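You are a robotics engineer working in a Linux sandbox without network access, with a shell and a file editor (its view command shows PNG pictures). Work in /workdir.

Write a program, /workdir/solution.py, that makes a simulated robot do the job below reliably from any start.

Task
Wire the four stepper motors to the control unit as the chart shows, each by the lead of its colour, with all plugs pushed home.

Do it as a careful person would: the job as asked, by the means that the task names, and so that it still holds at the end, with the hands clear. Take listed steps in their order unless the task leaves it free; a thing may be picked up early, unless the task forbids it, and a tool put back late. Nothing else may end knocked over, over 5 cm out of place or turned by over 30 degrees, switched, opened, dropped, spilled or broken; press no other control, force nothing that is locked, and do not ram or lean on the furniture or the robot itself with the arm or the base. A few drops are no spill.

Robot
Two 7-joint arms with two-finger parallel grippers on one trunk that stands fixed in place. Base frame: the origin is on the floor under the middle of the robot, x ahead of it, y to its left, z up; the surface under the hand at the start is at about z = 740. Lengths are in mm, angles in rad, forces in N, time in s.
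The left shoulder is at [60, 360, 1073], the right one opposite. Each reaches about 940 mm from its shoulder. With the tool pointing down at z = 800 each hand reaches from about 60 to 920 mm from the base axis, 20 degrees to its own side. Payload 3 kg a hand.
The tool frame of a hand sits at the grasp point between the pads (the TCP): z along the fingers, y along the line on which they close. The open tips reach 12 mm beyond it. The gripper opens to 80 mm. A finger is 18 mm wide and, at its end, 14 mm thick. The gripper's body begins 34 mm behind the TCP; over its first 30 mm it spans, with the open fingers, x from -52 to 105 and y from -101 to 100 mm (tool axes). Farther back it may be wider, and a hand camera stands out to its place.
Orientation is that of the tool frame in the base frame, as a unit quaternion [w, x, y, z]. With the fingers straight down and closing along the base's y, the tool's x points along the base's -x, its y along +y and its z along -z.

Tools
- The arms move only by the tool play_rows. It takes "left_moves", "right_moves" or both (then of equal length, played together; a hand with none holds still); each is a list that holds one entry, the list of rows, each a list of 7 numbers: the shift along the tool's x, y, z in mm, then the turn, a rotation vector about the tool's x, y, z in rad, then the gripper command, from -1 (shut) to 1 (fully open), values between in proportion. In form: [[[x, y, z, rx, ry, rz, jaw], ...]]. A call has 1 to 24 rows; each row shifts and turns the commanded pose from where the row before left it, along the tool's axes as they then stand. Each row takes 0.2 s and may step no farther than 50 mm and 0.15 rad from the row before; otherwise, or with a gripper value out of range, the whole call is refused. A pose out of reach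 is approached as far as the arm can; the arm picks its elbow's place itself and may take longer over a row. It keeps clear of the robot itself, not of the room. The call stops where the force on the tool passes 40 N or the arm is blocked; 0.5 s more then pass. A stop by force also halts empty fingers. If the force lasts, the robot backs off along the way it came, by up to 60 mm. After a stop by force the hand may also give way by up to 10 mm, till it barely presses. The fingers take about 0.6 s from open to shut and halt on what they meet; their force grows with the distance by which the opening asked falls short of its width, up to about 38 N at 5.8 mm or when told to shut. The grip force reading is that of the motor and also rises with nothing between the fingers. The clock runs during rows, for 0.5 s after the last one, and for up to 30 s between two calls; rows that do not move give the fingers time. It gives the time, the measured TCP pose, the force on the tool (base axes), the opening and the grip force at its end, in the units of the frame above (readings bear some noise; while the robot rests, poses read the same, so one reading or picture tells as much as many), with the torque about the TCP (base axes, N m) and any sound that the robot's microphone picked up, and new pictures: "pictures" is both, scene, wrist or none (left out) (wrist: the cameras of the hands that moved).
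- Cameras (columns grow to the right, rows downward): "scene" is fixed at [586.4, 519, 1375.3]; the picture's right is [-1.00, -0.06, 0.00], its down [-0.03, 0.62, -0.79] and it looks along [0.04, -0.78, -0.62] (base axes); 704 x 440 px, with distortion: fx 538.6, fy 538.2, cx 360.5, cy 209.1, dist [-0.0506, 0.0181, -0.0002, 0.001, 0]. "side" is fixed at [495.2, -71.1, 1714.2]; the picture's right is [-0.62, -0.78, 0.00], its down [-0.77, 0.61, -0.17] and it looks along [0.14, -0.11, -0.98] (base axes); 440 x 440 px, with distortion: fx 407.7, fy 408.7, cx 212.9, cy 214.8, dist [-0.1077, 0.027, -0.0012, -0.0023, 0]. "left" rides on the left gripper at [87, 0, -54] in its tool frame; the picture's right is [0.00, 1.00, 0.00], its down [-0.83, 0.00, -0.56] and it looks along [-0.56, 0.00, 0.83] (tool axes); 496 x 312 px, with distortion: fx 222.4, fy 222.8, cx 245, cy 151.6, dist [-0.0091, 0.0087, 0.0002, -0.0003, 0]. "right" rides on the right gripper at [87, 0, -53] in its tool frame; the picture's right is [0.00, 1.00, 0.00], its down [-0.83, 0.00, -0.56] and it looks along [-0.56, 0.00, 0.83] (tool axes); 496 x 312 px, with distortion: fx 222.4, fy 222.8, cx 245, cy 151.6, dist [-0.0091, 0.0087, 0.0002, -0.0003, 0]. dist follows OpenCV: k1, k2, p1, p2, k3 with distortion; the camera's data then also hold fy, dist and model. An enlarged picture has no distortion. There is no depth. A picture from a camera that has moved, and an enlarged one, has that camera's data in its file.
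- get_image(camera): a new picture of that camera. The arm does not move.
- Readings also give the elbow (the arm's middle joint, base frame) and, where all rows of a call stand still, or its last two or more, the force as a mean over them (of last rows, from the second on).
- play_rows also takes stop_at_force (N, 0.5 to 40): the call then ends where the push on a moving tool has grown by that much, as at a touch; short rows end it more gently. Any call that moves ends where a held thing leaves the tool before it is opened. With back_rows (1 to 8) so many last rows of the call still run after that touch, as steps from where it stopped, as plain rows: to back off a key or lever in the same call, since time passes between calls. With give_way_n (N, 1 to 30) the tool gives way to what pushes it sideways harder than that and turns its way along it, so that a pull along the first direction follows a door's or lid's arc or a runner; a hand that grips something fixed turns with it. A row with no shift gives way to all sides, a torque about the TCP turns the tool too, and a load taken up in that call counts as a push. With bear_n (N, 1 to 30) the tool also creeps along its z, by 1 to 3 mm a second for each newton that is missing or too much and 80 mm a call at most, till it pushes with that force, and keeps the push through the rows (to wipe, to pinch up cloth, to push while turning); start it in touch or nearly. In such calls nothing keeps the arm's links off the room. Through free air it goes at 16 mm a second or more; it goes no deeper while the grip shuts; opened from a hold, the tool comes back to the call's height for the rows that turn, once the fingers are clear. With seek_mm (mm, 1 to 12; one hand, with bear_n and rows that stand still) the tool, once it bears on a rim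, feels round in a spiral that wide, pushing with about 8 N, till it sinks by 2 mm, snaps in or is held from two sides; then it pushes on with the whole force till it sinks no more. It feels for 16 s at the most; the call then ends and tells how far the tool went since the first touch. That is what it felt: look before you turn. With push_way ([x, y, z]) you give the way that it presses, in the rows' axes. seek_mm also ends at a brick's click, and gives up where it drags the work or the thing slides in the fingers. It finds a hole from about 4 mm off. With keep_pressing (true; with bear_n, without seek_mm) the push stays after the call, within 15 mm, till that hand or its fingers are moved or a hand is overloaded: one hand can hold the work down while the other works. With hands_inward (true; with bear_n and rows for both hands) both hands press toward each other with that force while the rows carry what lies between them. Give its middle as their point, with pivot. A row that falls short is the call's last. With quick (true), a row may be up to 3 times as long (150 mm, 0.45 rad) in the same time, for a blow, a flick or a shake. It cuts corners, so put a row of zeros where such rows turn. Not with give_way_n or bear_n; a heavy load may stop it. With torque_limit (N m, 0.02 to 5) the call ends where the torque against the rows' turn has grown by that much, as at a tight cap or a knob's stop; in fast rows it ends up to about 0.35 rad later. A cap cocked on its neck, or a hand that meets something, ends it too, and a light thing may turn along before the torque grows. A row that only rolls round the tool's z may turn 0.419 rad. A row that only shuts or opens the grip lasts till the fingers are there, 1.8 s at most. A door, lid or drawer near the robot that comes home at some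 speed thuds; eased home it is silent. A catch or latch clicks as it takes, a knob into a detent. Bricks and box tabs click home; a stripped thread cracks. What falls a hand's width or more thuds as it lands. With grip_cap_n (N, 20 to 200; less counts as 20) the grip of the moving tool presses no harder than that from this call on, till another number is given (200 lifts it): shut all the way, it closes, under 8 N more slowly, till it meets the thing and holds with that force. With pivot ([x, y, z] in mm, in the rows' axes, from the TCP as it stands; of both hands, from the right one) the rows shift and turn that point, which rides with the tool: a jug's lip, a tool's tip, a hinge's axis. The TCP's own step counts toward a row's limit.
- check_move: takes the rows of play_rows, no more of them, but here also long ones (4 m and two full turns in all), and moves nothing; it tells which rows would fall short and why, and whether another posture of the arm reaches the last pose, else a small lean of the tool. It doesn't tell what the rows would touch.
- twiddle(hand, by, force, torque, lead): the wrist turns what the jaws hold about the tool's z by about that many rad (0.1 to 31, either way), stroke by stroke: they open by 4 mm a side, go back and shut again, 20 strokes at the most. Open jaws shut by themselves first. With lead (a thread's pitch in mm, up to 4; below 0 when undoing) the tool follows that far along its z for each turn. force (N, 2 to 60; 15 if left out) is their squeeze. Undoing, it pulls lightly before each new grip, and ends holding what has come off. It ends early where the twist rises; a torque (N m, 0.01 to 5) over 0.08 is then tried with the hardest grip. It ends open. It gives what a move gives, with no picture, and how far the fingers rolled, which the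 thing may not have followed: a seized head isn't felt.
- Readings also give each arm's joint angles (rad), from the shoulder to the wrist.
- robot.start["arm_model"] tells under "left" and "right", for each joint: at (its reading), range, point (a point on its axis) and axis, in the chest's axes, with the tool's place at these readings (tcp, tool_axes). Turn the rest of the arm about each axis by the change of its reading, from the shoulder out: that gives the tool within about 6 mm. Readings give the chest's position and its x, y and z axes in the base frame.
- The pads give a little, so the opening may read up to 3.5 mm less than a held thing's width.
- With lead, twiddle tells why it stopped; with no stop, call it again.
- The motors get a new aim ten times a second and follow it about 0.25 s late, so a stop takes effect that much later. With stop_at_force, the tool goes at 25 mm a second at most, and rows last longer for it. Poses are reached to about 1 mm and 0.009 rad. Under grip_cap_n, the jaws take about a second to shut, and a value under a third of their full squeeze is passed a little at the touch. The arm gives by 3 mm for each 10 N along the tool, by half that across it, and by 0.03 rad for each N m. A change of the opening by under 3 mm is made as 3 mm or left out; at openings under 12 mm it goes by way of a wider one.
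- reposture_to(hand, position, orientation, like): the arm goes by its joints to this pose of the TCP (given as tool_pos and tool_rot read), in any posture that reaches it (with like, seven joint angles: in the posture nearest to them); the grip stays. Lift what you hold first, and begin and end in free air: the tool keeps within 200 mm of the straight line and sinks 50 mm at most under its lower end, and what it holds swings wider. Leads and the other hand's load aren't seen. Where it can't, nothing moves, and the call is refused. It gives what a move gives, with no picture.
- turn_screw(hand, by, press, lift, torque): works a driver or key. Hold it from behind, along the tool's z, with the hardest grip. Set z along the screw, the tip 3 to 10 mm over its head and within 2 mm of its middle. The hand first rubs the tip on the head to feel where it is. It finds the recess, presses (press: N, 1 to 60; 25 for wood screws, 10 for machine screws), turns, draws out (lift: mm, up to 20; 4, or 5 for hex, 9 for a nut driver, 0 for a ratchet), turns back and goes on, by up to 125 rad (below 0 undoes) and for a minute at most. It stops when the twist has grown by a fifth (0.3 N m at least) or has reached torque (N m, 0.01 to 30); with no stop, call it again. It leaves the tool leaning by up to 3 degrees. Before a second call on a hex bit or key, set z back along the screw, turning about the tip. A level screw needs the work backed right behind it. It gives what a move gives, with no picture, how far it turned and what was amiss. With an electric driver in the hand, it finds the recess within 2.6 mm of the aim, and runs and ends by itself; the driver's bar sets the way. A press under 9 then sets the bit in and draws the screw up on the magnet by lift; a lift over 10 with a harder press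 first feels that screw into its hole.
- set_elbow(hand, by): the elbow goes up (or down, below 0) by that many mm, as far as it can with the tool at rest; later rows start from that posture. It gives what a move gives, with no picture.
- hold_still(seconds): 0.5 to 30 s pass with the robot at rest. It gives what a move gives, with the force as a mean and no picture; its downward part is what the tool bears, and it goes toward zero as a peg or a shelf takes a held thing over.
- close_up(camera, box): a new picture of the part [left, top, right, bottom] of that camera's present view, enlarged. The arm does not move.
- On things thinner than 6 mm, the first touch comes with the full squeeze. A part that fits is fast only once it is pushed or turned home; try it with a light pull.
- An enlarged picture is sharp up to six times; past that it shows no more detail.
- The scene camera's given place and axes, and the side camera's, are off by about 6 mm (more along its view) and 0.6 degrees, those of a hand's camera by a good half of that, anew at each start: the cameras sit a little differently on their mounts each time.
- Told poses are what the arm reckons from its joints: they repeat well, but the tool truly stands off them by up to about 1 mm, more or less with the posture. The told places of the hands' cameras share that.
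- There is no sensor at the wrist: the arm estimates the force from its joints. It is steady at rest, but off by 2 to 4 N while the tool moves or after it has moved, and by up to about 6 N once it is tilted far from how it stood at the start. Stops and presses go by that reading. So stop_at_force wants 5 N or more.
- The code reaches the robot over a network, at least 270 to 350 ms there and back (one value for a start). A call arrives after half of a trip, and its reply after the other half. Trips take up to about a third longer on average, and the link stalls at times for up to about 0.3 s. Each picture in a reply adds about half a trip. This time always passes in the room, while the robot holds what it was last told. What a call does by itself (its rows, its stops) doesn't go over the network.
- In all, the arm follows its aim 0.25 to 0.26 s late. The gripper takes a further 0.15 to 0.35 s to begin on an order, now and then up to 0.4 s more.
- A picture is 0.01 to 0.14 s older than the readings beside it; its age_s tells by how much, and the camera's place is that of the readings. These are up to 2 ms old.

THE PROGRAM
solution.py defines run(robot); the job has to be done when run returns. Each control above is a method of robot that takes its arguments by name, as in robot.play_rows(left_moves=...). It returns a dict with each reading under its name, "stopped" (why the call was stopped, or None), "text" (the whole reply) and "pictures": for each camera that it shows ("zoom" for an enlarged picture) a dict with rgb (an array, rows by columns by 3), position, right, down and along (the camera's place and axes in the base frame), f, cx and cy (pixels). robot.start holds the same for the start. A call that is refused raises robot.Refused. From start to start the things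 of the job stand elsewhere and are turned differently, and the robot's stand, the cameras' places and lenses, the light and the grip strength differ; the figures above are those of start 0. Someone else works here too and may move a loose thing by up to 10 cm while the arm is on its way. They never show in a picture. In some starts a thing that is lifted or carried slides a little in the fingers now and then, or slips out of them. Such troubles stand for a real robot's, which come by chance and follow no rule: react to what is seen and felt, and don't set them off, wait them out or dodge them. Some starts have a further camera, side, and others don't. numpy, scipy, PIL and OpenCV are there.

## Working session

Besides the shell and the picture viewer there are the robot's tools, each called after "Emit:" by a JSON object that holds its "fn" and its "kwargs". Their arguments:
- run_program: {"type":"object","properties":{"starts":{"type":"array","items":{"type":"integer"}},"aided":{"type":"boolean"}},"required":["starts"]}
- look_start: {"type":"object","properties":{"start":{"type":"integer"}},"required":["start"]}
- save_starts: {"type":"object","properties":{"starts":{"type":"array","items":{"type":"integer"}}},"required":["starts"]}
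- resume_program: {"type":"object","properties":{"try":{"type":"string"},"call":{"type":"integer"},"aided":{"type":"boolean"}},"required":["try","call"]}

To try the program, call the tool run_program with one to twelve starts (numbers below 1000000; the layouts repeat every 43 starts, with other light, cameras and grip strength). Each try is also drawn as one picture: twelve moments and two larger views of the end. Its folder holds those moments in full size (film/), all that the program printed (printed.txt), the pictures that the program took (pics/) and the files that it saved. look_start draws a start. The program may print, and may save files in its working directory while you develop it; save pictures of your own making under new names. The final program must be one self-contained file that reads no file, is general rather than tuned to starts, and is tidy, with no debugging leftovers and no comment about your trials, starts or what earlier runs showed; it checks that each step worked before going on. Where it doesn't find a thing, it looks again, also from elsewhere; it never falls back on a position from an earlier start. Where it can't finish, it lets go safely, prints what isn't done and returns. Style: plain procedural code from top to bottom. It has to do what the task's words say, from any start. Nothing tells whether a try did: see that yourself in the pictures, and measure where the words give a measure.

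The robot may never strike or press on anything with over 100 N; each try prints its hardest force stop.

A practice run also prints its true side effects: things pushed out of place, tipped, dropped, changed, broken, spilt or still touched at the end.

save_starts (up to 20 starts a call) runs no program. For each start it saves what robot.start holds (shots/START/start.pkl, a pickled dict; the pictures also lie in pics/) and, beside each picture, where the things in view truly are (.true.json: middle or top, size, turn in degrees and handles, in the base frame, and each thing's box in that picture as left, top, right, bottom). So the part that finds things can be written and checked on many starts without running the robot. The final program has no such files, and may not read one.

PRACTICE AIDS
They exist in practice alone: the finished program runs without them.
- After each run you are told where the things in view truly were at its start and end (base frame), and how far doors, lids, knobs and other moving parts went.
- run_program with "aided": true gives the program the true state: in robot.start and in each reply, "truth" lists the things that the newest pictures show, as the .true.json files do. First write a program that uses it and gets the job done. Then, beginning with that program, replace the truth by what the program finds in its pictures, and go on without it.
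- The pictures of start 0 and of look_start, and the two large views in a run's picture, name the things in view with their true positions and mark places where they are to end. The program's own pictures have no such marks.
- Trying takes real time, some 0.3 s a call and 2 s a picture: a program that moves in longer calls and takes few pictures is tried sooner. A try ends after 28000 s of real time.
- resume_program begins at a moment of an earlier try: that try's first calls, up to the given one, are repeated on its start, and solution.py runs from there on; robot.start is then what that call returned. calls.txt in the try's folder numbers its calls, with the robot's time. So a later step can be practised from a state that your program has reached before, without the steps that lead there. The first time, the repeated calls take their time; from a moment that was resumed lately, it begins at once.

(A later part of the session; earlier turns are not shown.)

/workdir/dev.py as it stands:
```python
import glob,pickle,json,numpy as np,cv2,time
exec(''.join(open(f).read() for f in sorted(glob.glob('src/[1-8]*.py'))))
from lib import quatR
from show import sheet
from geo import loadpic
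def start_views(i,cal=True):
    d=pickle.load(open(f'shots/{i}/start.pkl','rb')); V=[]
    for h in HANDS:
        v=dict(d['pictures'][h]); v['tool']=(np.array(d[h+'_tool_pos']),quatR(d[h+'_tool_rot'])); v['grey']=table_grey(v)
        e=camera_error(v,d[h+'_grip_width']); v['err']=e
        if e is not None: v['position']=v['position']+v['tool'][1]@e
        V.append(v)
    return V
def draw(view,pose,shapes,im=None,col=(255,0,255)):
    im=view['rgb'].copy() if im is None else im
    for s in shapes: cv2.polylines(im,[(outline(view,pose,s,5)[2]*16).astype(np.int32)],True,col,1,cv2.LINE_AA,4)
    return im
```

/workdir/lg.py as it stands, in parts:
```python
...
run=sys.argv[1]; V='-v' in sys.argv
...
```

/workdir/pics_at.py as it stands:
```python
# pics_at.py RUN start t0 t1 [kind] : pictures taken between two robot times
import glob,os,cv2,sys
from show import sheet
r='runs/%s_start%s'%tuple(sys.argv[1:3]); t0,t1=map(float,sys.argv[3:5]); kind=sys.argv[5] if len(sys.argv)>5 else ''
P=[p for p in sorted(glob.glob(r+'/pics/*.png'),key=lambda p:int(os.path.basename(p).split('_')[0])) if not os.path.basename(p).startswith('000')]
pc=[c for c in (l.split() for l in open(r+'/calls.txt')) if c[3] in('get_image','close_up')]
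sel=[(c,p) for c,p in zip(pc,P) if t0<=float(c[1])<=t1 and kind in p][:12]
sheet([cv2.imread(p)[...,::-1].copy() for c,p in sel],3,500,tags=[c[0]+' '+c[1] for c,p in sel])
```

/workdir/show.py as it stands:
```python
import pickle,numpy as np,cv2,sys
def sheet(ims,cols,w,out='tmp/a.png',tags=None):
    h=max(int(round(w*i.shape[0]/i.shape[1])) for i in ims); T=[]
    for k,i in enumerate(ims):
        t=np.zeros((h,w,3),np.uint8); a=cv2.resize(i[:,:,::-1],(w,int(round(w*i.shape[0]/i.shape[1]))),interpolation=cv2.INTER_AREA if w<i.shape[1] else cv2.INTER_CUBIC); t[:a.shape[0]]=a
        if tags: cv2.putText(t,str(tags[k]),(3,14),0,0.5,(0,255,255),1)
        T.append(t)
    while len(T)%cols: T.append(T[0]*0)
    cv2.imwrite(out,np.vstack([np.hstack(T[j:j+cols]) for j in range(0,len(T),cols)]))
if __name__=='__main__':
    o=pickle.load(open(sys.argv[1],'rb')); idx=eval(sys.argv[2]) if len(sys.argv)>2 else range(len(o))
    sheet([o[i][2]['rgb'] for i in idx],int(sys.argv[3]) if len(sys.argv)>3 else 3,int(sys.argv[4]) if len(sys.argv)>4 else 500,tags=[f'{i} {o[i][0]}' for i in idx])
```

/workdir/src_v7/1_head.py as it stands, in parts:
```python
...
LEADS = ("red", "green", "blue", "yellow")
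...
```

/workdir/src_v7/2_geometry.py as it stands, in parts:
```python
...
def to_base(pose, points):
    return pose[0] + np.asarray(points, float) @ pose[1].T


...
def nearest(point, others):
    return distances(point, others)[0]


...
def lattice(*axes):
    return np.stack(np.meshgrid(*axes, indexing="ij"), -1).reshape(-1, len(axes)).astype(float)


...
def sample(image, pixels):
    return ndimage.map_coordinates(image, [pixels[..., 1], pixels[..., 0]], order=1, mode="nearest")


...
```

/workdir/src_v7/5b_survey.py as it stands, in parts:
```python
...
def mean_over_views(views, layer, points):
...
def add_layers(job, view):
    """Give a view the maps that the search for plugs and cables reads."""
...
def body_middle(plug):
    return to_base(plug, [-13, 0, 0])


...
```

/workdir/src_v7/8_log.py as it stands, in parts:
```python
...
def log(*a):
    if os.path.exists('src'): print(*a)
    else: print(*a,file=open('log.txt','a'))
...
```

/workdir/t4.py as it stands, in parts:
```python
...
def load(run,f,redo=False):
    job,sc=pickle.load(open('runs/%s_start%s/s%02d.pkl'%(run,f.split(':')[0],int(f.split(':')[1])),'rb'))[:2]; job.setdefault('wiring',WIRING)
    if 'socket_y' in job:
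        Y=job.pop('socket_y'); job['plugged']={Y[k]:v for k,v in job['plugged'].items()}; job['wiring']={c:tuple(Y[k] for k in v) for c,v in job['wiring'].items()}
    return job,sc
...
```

```bash
cd /workdir; python3 lg.py 043 227 229 237 | cut -c1-260; OMP_NUM_THREADS=1 python3 t4.py 043 227:0 227:3 227:4 227:5 227:6 227:7 229:0 229:3 229:4 229:5 229:6 229:7
```

```text
#### 227
0 Er; 1 M2r; 2 Yr; 3 drag red X left 22.9 (9, 239, 50, 35, 35.0, '(-127 95 6|-85 0 0)') | down [-0.5 -1.3 9.6] | pinch 0.0
4 drag red X left 22.7 (8, 239, 50, 35, 35.0, '(-124 97 6|-80 0 0)')
5 Xl; 6 plug blue M3 left 27.5 | grasp 13.0 (-82 79 18|-140 -5 12) | put down 15.2
7 M3r; 8 drag blue Z left 2.1 (3, 150, 85, 35, 10.0, '(-96 140 6|46 0 0)')
9 Zl; 10 drag red M1 right 90.9 (5, 90, 25, 35, 10.0, '(-107 69 6|-50 0 0)')
11 M1l; 12 drag yellow M4 right 90.9 (5, 270, 25, -35, 10.0, '(-112 -78 6|55 0 0)')
13 M4r; #### 229
0 Er; 1 M3l; 2 drag blue Z left 6.5 (13, 0, 25, 35, 10.0, '(-66 40 6|-105 0 0)')
3 drag blue Z left 1.9 (6, 150, 85, 0, 10.0, '(-64 79 7|-22 0 0)')
4 plug green M2 right 26.9 | grasp 11.9 (-72 -108 18|73 -11 -12) seated 0.5
5 Yr; 6 drag red X left 27.3 (10, 270, 85, -35, 35.0, '(-121 65 6|-96 0 0)')
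7 drag red X left 25.2 (3, 150, 50, -35, 10.0, '(-196 131 6|-144 0 0)')
8 drag blue Z left 5.2 (9, 59, 85, 35, 35.0, '(-41 75 6|-23 0 0)')
9 plug blue Z left 20.2 | put down 14.7
10 Zl; 11 drag red X right 24.5 (3, 0, 25, 0, 10.0, '(-199 90 6|-126 0 0)')
12 Xl; 13 M1l; 14 drag yellow M4 right 91.0 (6, 119, 25, 35, 10.0, '(-182 -16 6|80 0 0)')
15 M4r; #### 237
0 plug blue M3 left 21.5 | grasp 10.6 (-128 44 14|-92 -11 -0) | enter [-12.6 -0.7 0.5] False -10.4 [-0.1 -1.3 -0.9] seek seated -0.2
1 drag blue Z right 3.4 (7, 150, 50, 35, 10.0, '(-42 48 6|11 0 0)')
2 Zl; 3 plug green M2 right 21.2 | grasp 8.0 (-84 -129 18|121 -6 -12) | shut 15.6 34.7 | STOP 266.8 (right hand): the force on the tool passed its limit at 40 N (the readings are from after the stop); | push 4.0 False False [-4.6 0.2 -0.1] [-2.8 1.6 0.8] seate
4 Er; 5 drag green Y right 5.1 (10, 119, 130, -35, 10.0, '(-83 -85 6|42 0 0)')
6 Yr; 7 drag red X left 28.9 (14, 270, 130, 35, 35.0, '(-163 6 6|-113 0 0)')
8 drag red X left 23.4 (5, 330, 25, 35, 10.0, '(-103 108 6|-77 0 0)')
9 Xl; 10 plug red M1 left 90.9 | enter [-12.1 0.2 0.1] False -9.5 [-1.1 -0.8 0.1] seek | stops so far: 1, the hardest at 40 N seated -0.4
11 M4r; 
```

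View /workdir/tmp/a.png

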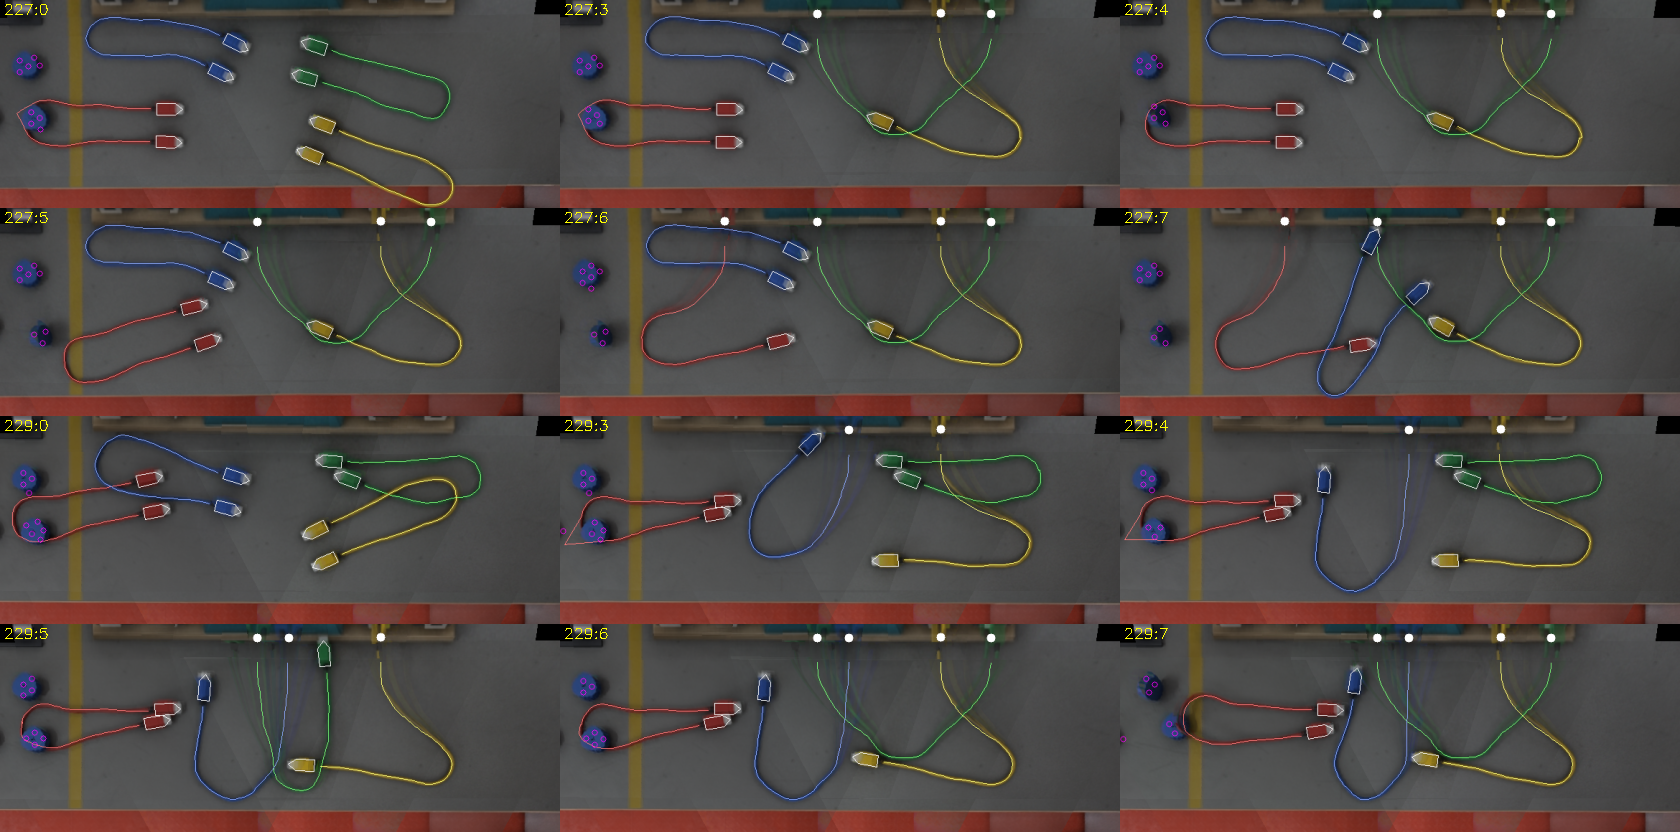

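```bash
cd /workdir && grep -n "== [3-5] " runs/043_start227/log.txt; grep -n "== [6-8] " runs/043_start229/log.txt; python3 - <<'E'
import subprocess,re,shutil,cv2,numpy as np
def t(run,s,n):
    for l in open(f'runs/{run}_start{s}/log.txt'):
        if l.startswith(f'== {n} '): return l.split()[3]
subprocess.run(['python3','pics_at.py','043','227',t('043',227,3),t('043',227,5),'zoom']); a=cv2.imread('tmp/a.png')
subprocess.run(['python3','pics_at.py','043','229',t('043',229,6),t('043',229,8),'zoom']); b=cv2.imread('tmp/a.png')
cv2.imwrite('tmp/a.png',np.vstack([a,b]))
E
python3 lg.py 043 229:6-7 227:3-4 -v | cut -c1-200; grep -A12 '"levelling nut"' shots/12/pics/*scene.true.json | tr -d ' \n' | cut -c1-600
```

```text
61:== 3 t 219.5 E M2 Y
71:== 4 t 263.9 E M2 Y
81:== 5 t 315.4 E M2 Y
90:== 6 t 404.8 E M3 M2 Y
98:== 7 t 456.3 E M3 M2 Y
106:== 8 t 511.2 E M3 M2 Y
#### 229
6 
     grip blue 220.0 (-61 94 6|-5 1 0) 0.0 0.0 36.0
     grip red 150.0 (-98 138 6|-90 -2 9) 10.0 36.8 141.6
     drag red 150.0 14.7 (10, 270, 85, -35, 35.0, '(-121 65 6|-96 0 0)')
   drag red X left 27.3 (10, 270, 85, -35, 35.0, '(-121 65 6|-96 0 0)')
7 
     grip blue 220.0 (-51 51 7|-8 -1 -2) 0.0 6.1 42.1
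     grip red 150.0 (-100 79 7|-90 1 2) 10.0 27.3 52.5
     drag red 150.0 10.4 (3, 150, 50, -35, 10.0, '(-196 131 6|-144 0 0)')
   drag red X left 25.2 (3, 150, 50, -35, 10.0, '(-196 131 6|-144 0 0)')
#### 227
3 
     grip red 150.0 (-133 136 6|-91 0 -1) 10.0 0.1 80.1
     drag red 150.0 5.7 (9, 239, 50, 35, 35.0, '(-127 95 6|-85 0 0)')
     grip blue 220.0 (-45 43 6|-116 2 -3) 12.0 inf inf
     drag blue 220.0 26.3 (15, 270, 130, -35, 10.0, '(-115 -91 6|-114 0 0)')
     grip blue -22.0 (-86 64 6|-117 -1 -6) 16.0 13.6 31.2
   drag red X left 22.9 (9, 239, 50, 35, 35.0, '(-127 95 6|-85 0 0)') | down [-0.5 -1.3 9.6] | pinch 0.0
4 
     grip red 150.0 (-133 135 7|-92 -1 -0) 10.0 0.1 80.1
     drag red 150.0 5.5 (8, 239, 50, 35, 35.0, '(-124 97 6|-80 0 0)')
     grip blue 220.0 (-46 43 6|-116 1 -2) 12.0 inf inf
     drag blue 220.0 25.9 (15, 270, 130, -35, 10.0, '(-116 -92 6|-114 0 0)')
     grip blue -22.0 (-86 64 6|-116 0 -5) 16.0 13.2 30.4
   drag red X left 22.7 (8, 239, 50, 35, 35.0, '(-124 97 6|-80 0 0)')
{"time_s":0.0,"things":[{"name":"redlead","centre":[634.0,235.0,742.0],"corners":[[617.0,310.0,742.0],[608.0,141.0,746.0],[654.0,140.0,746.0],[662.0,302.0,742.0]],"top_z":746.0,"box":[284,328,353,437]},{"name":"redplug","centre":[608.0,120.0,746.0],"size":[16.0,13.0,45.0],"yaw":178.0,"tilt":90,"foot_top_z":[740.0,753.0],"box":[350,314,365,340]},{"name":"redplug","centre":[654.0,118.0,746.0],"size":[16.0,13.0,45.0],"yaw":178.0,"tilt":90,"foot_top_z":[740.0,753.0],"box":[325,303,341,329]},{"name":"greenlead","centre":[683.0,-195.0,742.0],"corners":[[689.0,-98.0,746.0],[641.0,-261.0,742.0],[681.0
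```

View /workdir/tmp/a.png

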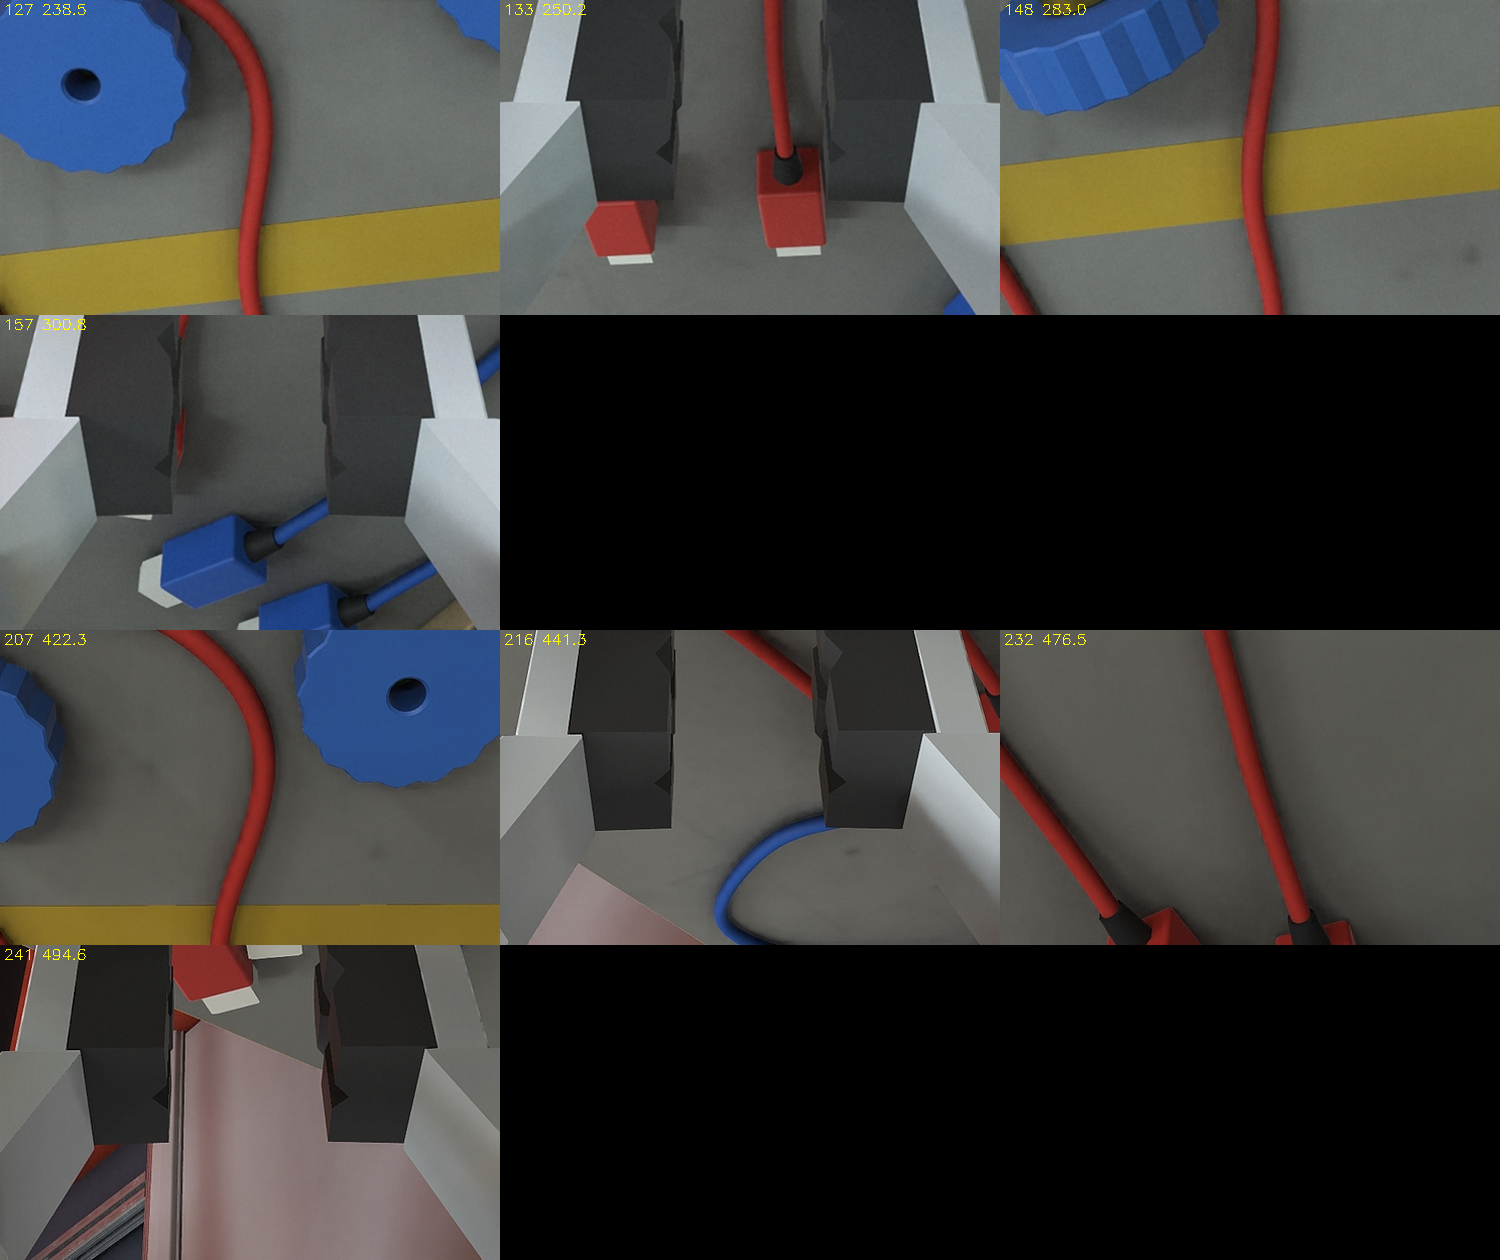

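```bash
cd /workdir && python3 - <<'E'
import json,glob
seen=set()
for f in sorted(glob.glob('shots/12/pics/*.true.json')):
    for t in json.load(open(f))['things']:
        if 'plug' not in t['name'] and 'lead' not in t['name'] and (t['name'],tuple(t['centre'])) not in seen:
            seen.add((t['name'],tuple(t['centre']))); print(t)
E
cat dev.py t4.py t5.py; ls runs | wc -l; ls runs/043_start227/*.pkl | head -3
```

```text
{'name': 'levelling nut', 'centre': [641.0, 298.0, 747.0], 'size': [34.0, 34.0, 14.0], 'yaw': 0.0, 'tilt': 0, 'foot_top_z': [740.0, 754.0], 'box': [276, 116, 292, 133]}
{'name': 'levelling nut', 'centre': [641.0, 373.0, 747.0], 'size': [34.0, 34.0, 14.0], 'yaw': 0.0, 'tilt': 0, 'foot_top_z': [740.0, 754.0], 'box': [311, 116, 329, 133]}
{'name': 'levelling nut', 'centre': [713.0, 310.0, 747.0], 'size': [34.0, 34.0, 14.0], 'yaw': 0.0, 'tilt': 0, 'foot_top_z': [740.0, 754.0], 'box': [278, 145, 294, 160]}
{'name': 'levelling nut', 'centre': [713.0, 385.0, 747.0], 'size': [34.0, 34.0, 14.0], 'yaw': 0.0, 'tilt': 0, 'foot_top_z': [740.0, 754.0], 'box': [311, 146, 327, 160]}
import glob,pickle,json,numpy as np,cv2,time
exec(''.join(open(f).read() for f in sorted(glob.glob('src/[1-8]*.py'))))
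from lib import quatR
from show import sheet
from geo import loadpic
def start_views(i,cal=True):
    d=pickle.load(open(f'shots/{i}/start.pkl','rb')); V=[]
    for h in HANDS:
        v=dict(d['pictures'][h]); v['tool']=(np.array(d[h+'_tool_pos']),quatR(d[h+'_tool_rot'])); v['grey']=table_grey(v)
        e=camera_error(v,d[h+'_grip_width']); v['err']=e
        if e is not None: v['position']=v['position']+v['tool'][1]@e
        V.append(v)
    return V
def draw(view,pose,shapes,im=None,col=(255,0,255)):
    im=view['rgb'].copy() if im is None else im
    for s in shapes: cv2.polylines(im,[(outline(view,pose,s,5)[2]*16).astype(np.int32)],True,col,1,cv2.LINE_AA,4)
    return im
from dev import *
import sys,warnings; warnings.simplefilter('ignore')
WIRING={'red':('X','M1'),'green':('Y','M2'),'blue':('Z','M3'),'yellow':('E','M4')}
def ortho(job,views,z=3):
    g=to_base(job['rig'],lattice(np.arange(20,-270,-1.),np.arange(380,-400,-1.),(z,))).reshape(290,780,3)
    S=[]
    for v in views:
        p=project(v,g); im=cv2.remap(balanced(v),np.float32(p[...,0]),np.float32(p[...,1]),cv2.INTER_LINEAR); im[~visible(v,p)]=np.nan; S.append(im)
    return np.uint8(np.clip(np.nan_to_num(np.nanmedian(S,axis=0))*75,0,255))
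COL=dict(red=(255,120,120),green=(120,255,120),blue=(140,170,255),yellow=(255,255,120))
def top(job,sc):
    im=ortho(job,sc['views']); px=lambda P:np.int32(np.stack([380-to_local(job['rig'],P)[...,1],20-to_local(job['rig'],P)[...,0]],-1))
    for c in sc['cables']:
        if len(sc['cables'][c]): cv2.polylines(im,[px(sc['cables'][c])],False,COL[c],1)
    for e in sc['ends']:
        cv2.polylines(im,[px(to_base(e['plug'],[[10,0,0],[0,8,0],[-26,8,0],[-26,-8,0],[0,-8,0]]))],True,(255,255,255) if e['seen'] else (255,0,255),1)
    for t in sc['things']: cv2.circle(im,px(t).tolist(),4,(255,0,255),1)
    for s in job['plugged']: cv2.circle(im,px(socket_pose(job,s)[0]).tolist(),6,(255,255,255),-1)
    return im
def load(run,f,redo=False):
    job,sc=pickle.load(open('runs/%s_start%s/s%02d.pkl'%(run,f.split(':')[0],int(f.split(':')[1])),'rb'))[:2]; job.setdefault('wiring',WIRING)
    if 'socket_y' in job:
        Y=job.pop('socket_y'); job['plugged']={Y[k]:v for k,v in job['plugged'].items()}; job['wiring']={c:tuple(Y[k] for k in v) for c,v in job['wiring'].items()}
    return job,sc
if __name__=='__main__':
  ims=[]; redo='-r' in sys.argv; A=[a for a in sys.argv[2:] if a[0]!='-']
  for f in A:
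    job,sc=load(sys.argv[1],f); t=time.time()
    if redo: sc=read_scene(job,sc['views']); print(f,round(time.time()-t,1))
    ims.append(top(job,sc))
  sheet(ims,2 if len(A)<9 else 3,780 if len(A)<9 else 560,tags=A)
# t5.py RUN start:step... : replan offline with the present code (rereads the scene), draws the plan
from t4 import *
import os,dev
V='-v' in sys.argv
if not V: dev.log=lambda *a:None
ims=[];tags=[]
for f in [a for a in sys.argv[1:] if a[0]!='-']:
    if '/' not in f: run=f; continue
    run,f=f.split('/'); cache='tmp/c_%s_%s.pkl'%(run,f)
    if os.path.exists(cache) and '-r' not in sys.argv: job,sc,im=pickle.load(open(cache,'rb'))
    else:
        job,sc=load(run,f); job.setdefault('tried',[]); sc=read_scene(job,sc['views']); im=top(job,sc); del sc['views']; pickle.dump((job,sc,im),open(cache,'wb'))
    t=time.time(); st=choose_step(job,sc); d=st and '%s %s %s %.0f'%('drag' if 'path' in st else 'plug',st.get('socket'),st['hand'][0],st['cost'])
    print(run,f,'%.0fs'%(time.time()-t),d,st and st.get('log',''),sc['covered'] or '')
    px=lambda z:np.int32(np.stack([380-z.imag,20-z.real],-1))
    if st and 'path' in st:
        st.setdefault('shape',np.zeros(2,complex)); cv2.polylines(im,[px(st['shape'])],False,(255,255,255),1); cv2.polylines(im,[px(st['shape'][:2])],False,(255,255,255),5)
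        cv2.polylines(im,[px(flat(job,np.array([p[0] for p in st['path']])))],False,(255,0,255),2)
    if st: cv2.polylines(im,[px(flat(job,to_base(st['tool'],[[0,-22,0],[0,22,0]])))],False,(0,255,255),2)
    ims.append(im); tags.append('%s %s'%(f,d))
sheet(ims,2 if len(ims)<5 else 3,780 if len(ims)<5 else 540,tags=tags)
180
runs/043_start227/s00.pkl
runs/043_start227/s01.pkl
runs/043_start227/s02.pkl
```

View /workdir/runs/043_start229/film.png

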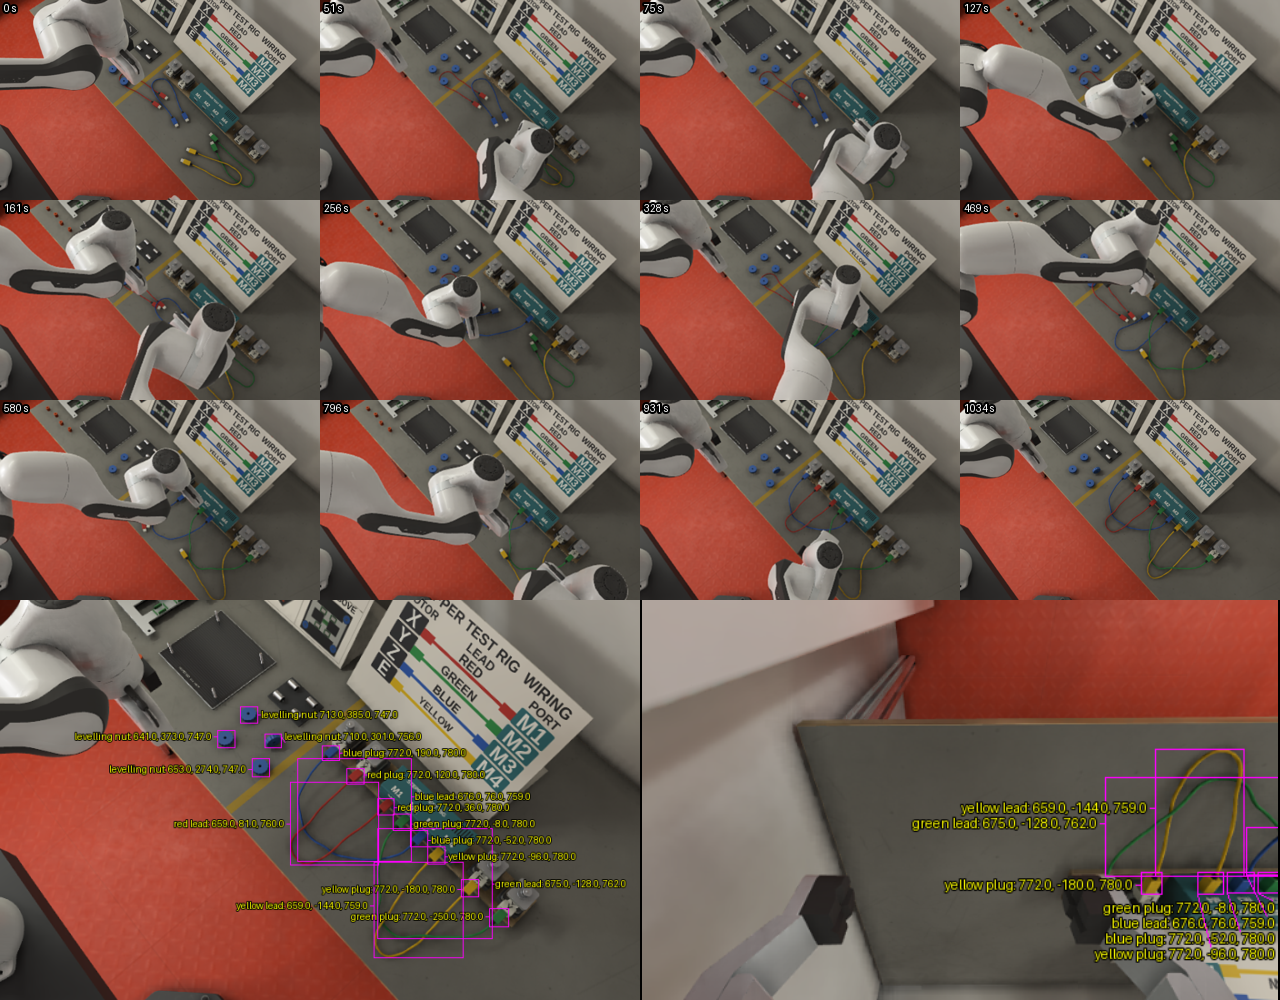

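```bash
cd /workdir && cat > t14.py <<'E'
from t4 import *
import dev,sys
dev.log=lambda *a:None
def discs(job, views, colour):
    xs, ys = np.arange(job["table_edge"] + 2, 0, 2.), np.arange(-440., 440, 2.)
    top = mean_over_views(views, colour, to_base(job["rig"], lattice(xs, ys, (12,)))).reshape(len(xs), -1)
    r=np.hypot(*np.mgrid[-10:11,-10:11])*2
    k=(r<17.5)/np.sum(r<17.5)
    cover=cv2.filter2D(np.float32(top),-1,k,borderType=cv2.BORDER_CONSTANT)
    pk=(cover==ndimage.maximum_filter(cover,15))&(cover>.45)
    return [(xs[i],ys[j],cover[i,j]) for i,j in zip(*np.nonzero(pk))]
import random
F=sys.argv[1:] or random.Random(1).sample(sorted(glob.glob('runs/04[3]_*/s*.pkl')+glob.glob('runs/03[169]_*/s*.pkl')),40)
for f in F:
    job,sc=pickle.load(open(f,'rb')); V=sc['views']
    for v in V: add_layers(job,v)
    out=[]
    for c in LEADS:
        for x,y,s in discs(job,V,c):
            b=to_base(job['rig'],[x,y,0]); d=nearest(to_base(job['rig'],[x,y,7]),[body_middle(e['plug']) for e in sc['ends']])
            yy=b[1]-(round((job['rig'][0][1]+30)/50)*50)
            if s>.6 or d>25: out.append('%s(%.0f,%.0f %.2f%s)'%(c[0],b[0],yy,s,' P%.0f'%d if d<40 else ''))
    print(f[5:],*out)
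E
OMP_NUM_THREADS=1 python3 t14.py
```

```text
031_start40/s06.pkl b(639,297 0.96) b(638,371 0.96) b(708,308 0.96) b(710,384 0.96)
043_start234/s03.pkl b(639,295 0.97) b(640,371 0.96) b(711,308 0.97) b(710,382 0.97) b(743,33 0.67 P6)
031_start35/s24.pkl b(641,298 0.98) b(643,374 0.98) b(713,310 0.98) b(715,386 0.98)
036_start209/s00.pkl g(726,-138 0.64 P4) b(640,296 0.97) b(640,370 0.98) b(692,-18 0.65 P4) b(710,306 0.97) b(710,382 0.98) b(730,-42 0.69 P5)
031_start39/s01.pkl g(745,-103 0.62 P6) b(640,297 0.97) b(642,373 0.96) b(693,-2 0.62 P5) b(712,384 0.97) b(713,310 0.98) b(733,-25 0.65 P5)
043_start228/s03.pkl g(724,-132 0.60 P6) b(641,296 0.96) b(641,370 0.95) b(705,22 0.66 P3) b(711,308 0.97) b(712,382 0.96) b(749,30 0.69 P5)
039_start224/s07.pkl b(639,295 0.96) b(640,371 0.97) b(711,308 0.97) b(710,382 0.97) b(725,64 0.61 P3)
043_start226/s04.pkl b(640,298 0.96) b(640,372 0.97) b(695,26 0.62 P5) b(712,310 0.97) b(712,386 0.97) b(741,23 0.64 P5)
039_start219/s00.pkl g(768,-76 0.62 P4) b(639,293 0.94) b(638,367 0.95) b(700,40 0.63 P3) b(709,306 0.95) b(708,380 0.95) b(744,30 0.70 P4)
036_start207/s03.pkl g(735,-154 0.63 P4) b(641,297 0.95) b(641,369 0.95) b(711,306 0.95) b(711,382 0.96)
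031_start37/s18.pkl b(639,294 0.94) b(639,368 0.95) b(711,306 0.95) b(711,380 0.95) b(768,-38 0.51)
043_start227/s09.pkl b(628,289 0.75) b(638,371 0.96) b(683,91 0.63 P3) b(710,309 0.97) b(710,383 0.97)
031_start34/s05.pkl b(641,298 0.97) b(641,374 0.97) b(713,310 0.98) b(713,386 0.97) b(757,2 0.69 P6)
039_start219/s11.pkl b(639,293 0.94) b(638,367 0.96) b(709,306 0.95) b(708,380 0.96)
039_start222/s11.pkl b(639,371 0.96) b(641,297 0.97) b(711,384 0.98) b(713,312 0.98)
043_start237/s09.pkl b(639,297 0.97) b(640,371 0.97) b(711,308 0.98) b(712,382 0.97)
031_start32/s02.pkl g(693,-140 0.61 P4) g(739,-143 0.67 P5) b(639,298 0.97) b(639,370 0.95) b(703,69 0.67 P2) b(710,383 0.97) b(711,309 0.98) b(747,61 0.70 P5)
039_start224/s03.pkl g(752,-100 0.61 P5) b(639,295 0.96) b(640,371 0.97) b(711,308 0.97) b(710,382 0.97) b(720,90 0.71 P3) b(747,66 0.73 P5)
036_start209/s11.pkl b(640,296 0.97) b(640,370 0.98) b(710,306 0.98) b(710,382 0.98)
036_start208/s13.pkl g(751,-70 0.65 P4) b(638,297 0.97) b(638,373 0.97) b(695,95 0.63 P6) b(710,310 0.97) b(710,386 0.97) b(737,82 0.64 P5)
043_start236/s03.pkl g(743,-125 0.66 P4) b(641,296 0.97) b(641,370 0.97) b(713,309 0.97) b(712,383 0.98) b(756,-19 0.70 P8)
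031_start37/s26.pkl b(639,294 0.94) b(639,368 0.95) b(711,306 0.95) b(711,380 0.95) b(768,-38 0.52)
036_start214/s04.pkl b(639,371 0.95) b(640,299 0.96) b(710,310 0.97) b(711,386 0.97)
031_start34/s07.pkl g(711,18 0.60 P3) b(641,298 0.98) b(641,374 0.97) b(713,310 0.98) b(713,384 0.98)
031_start33/s11.pkl b(637,300 0.95) b(639,370 0.97) b(711,308 0.96) b(711,382 0.97)
031_start34/s02.pkl g(741,-54 0.65 P6) b(641,298 0.97) b(641,374 0.98) b(705,22 0.64 P3) b(713,310 0.98) b(713,384 0.98) b(751,18 0.73 P3)
043_start232/s01.pkl g(746,-130 0.62 P4) b(638,296 0.96) b(639,370 0.97) b(691,24 0.63 P4) b(709,382 0.96) b(710,308 0.97) b(729,50 0.66 P4)
031_start32/s09.pkl b(639,298 0.97) b(639,372 0.97) b(710,383 0.97) b(711,309 0.98)
039_start219/s02.pkl g(724,-100 0.61 P4) b(639,293 0.94) b(638,367 0.95) b(700,40 0.63 P3) b(709,306 0.95) b(708,380 0.96) b(744,30 0.70 P4)
036_start208/s00.pkl g(751,-70 0.66 P3) b(638,297 0.97) b(638,373 0.96) b(695,95 0.63 P4) b(710,310 0.97) b(710,386 0.97) b(737,82 0.64 P5)
039_start222/s00.pkl g(729,-106 0.61 P4) b(639,371 0.94) b(641,297 0.97) b(708,-20 0.66 P4) b(711,384 0.98) b(713,310 0.97) b(754,-19 0.74 P4)
043_start230/s10.pkl b(640,295 0.94) b(641,369 0.95) b(710,306 0.96) b(711,380 0.96)
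036_start208/s06.pkl g(751,-70 0.65 P3) b(638,297 0.97) b(638,373 0.97) b(695,95 0.63 P4) b(710,310 0.97) b(710,386 0.97) b(737,82 0.65 P5)
039_start223/s04.pkl b(638,296 0.97) b(637,370 0.97) b(694,63 0.64 P3) b(710,309 0.97) b(709,383 0.97) b(738,63 0.71 P5)
043_start233/s03.pkl g(728,-113 0.61 P5) b(638,297 0.96) b(638,371 0.96) b(700,95 0.64 P3) b(710,311 0.97) b(710,385 0.97) b(740,75 0.67 P4)
036_start208/s17.pkl g(751,-70 0.66 P4) b(638,297 0.97) b(638,373 0.97) b(695,95 0.63 P5) b(710,310 0.97) b(710,386 0.97) b(737,80 0.64 P8)
039_start215/s10.pkl b(642,297 0.97) b(641,371 0.94) b(714,310 0.98) b(713,384 0.98)
036_start208/s15.pkl g(751,-70 0.66 P3) b(638,297 0.97) b(638,373 0.96) b(695,95 0.63 P5) b(710,310 0.97) b(710,386 0.96) b(737,82 0.64 P5)
036_start208/s03.pkl g(751,-70 0.65 P3) b(638,297 0.97) b(638,373 0.97) b(695,95 0.63 P6) b(710,310 0.97) b(710,386 0.97) b(737,82 0.64 P5)
039_start225/s01.pkl g(750,-114 0.62 P5) b(637,296 0.95) b(639,372 0.96) b(698,-8 0.62 P4) b(709,308 0.97) b(709,382 0.96) b(744,-6 0.68 P4)
```

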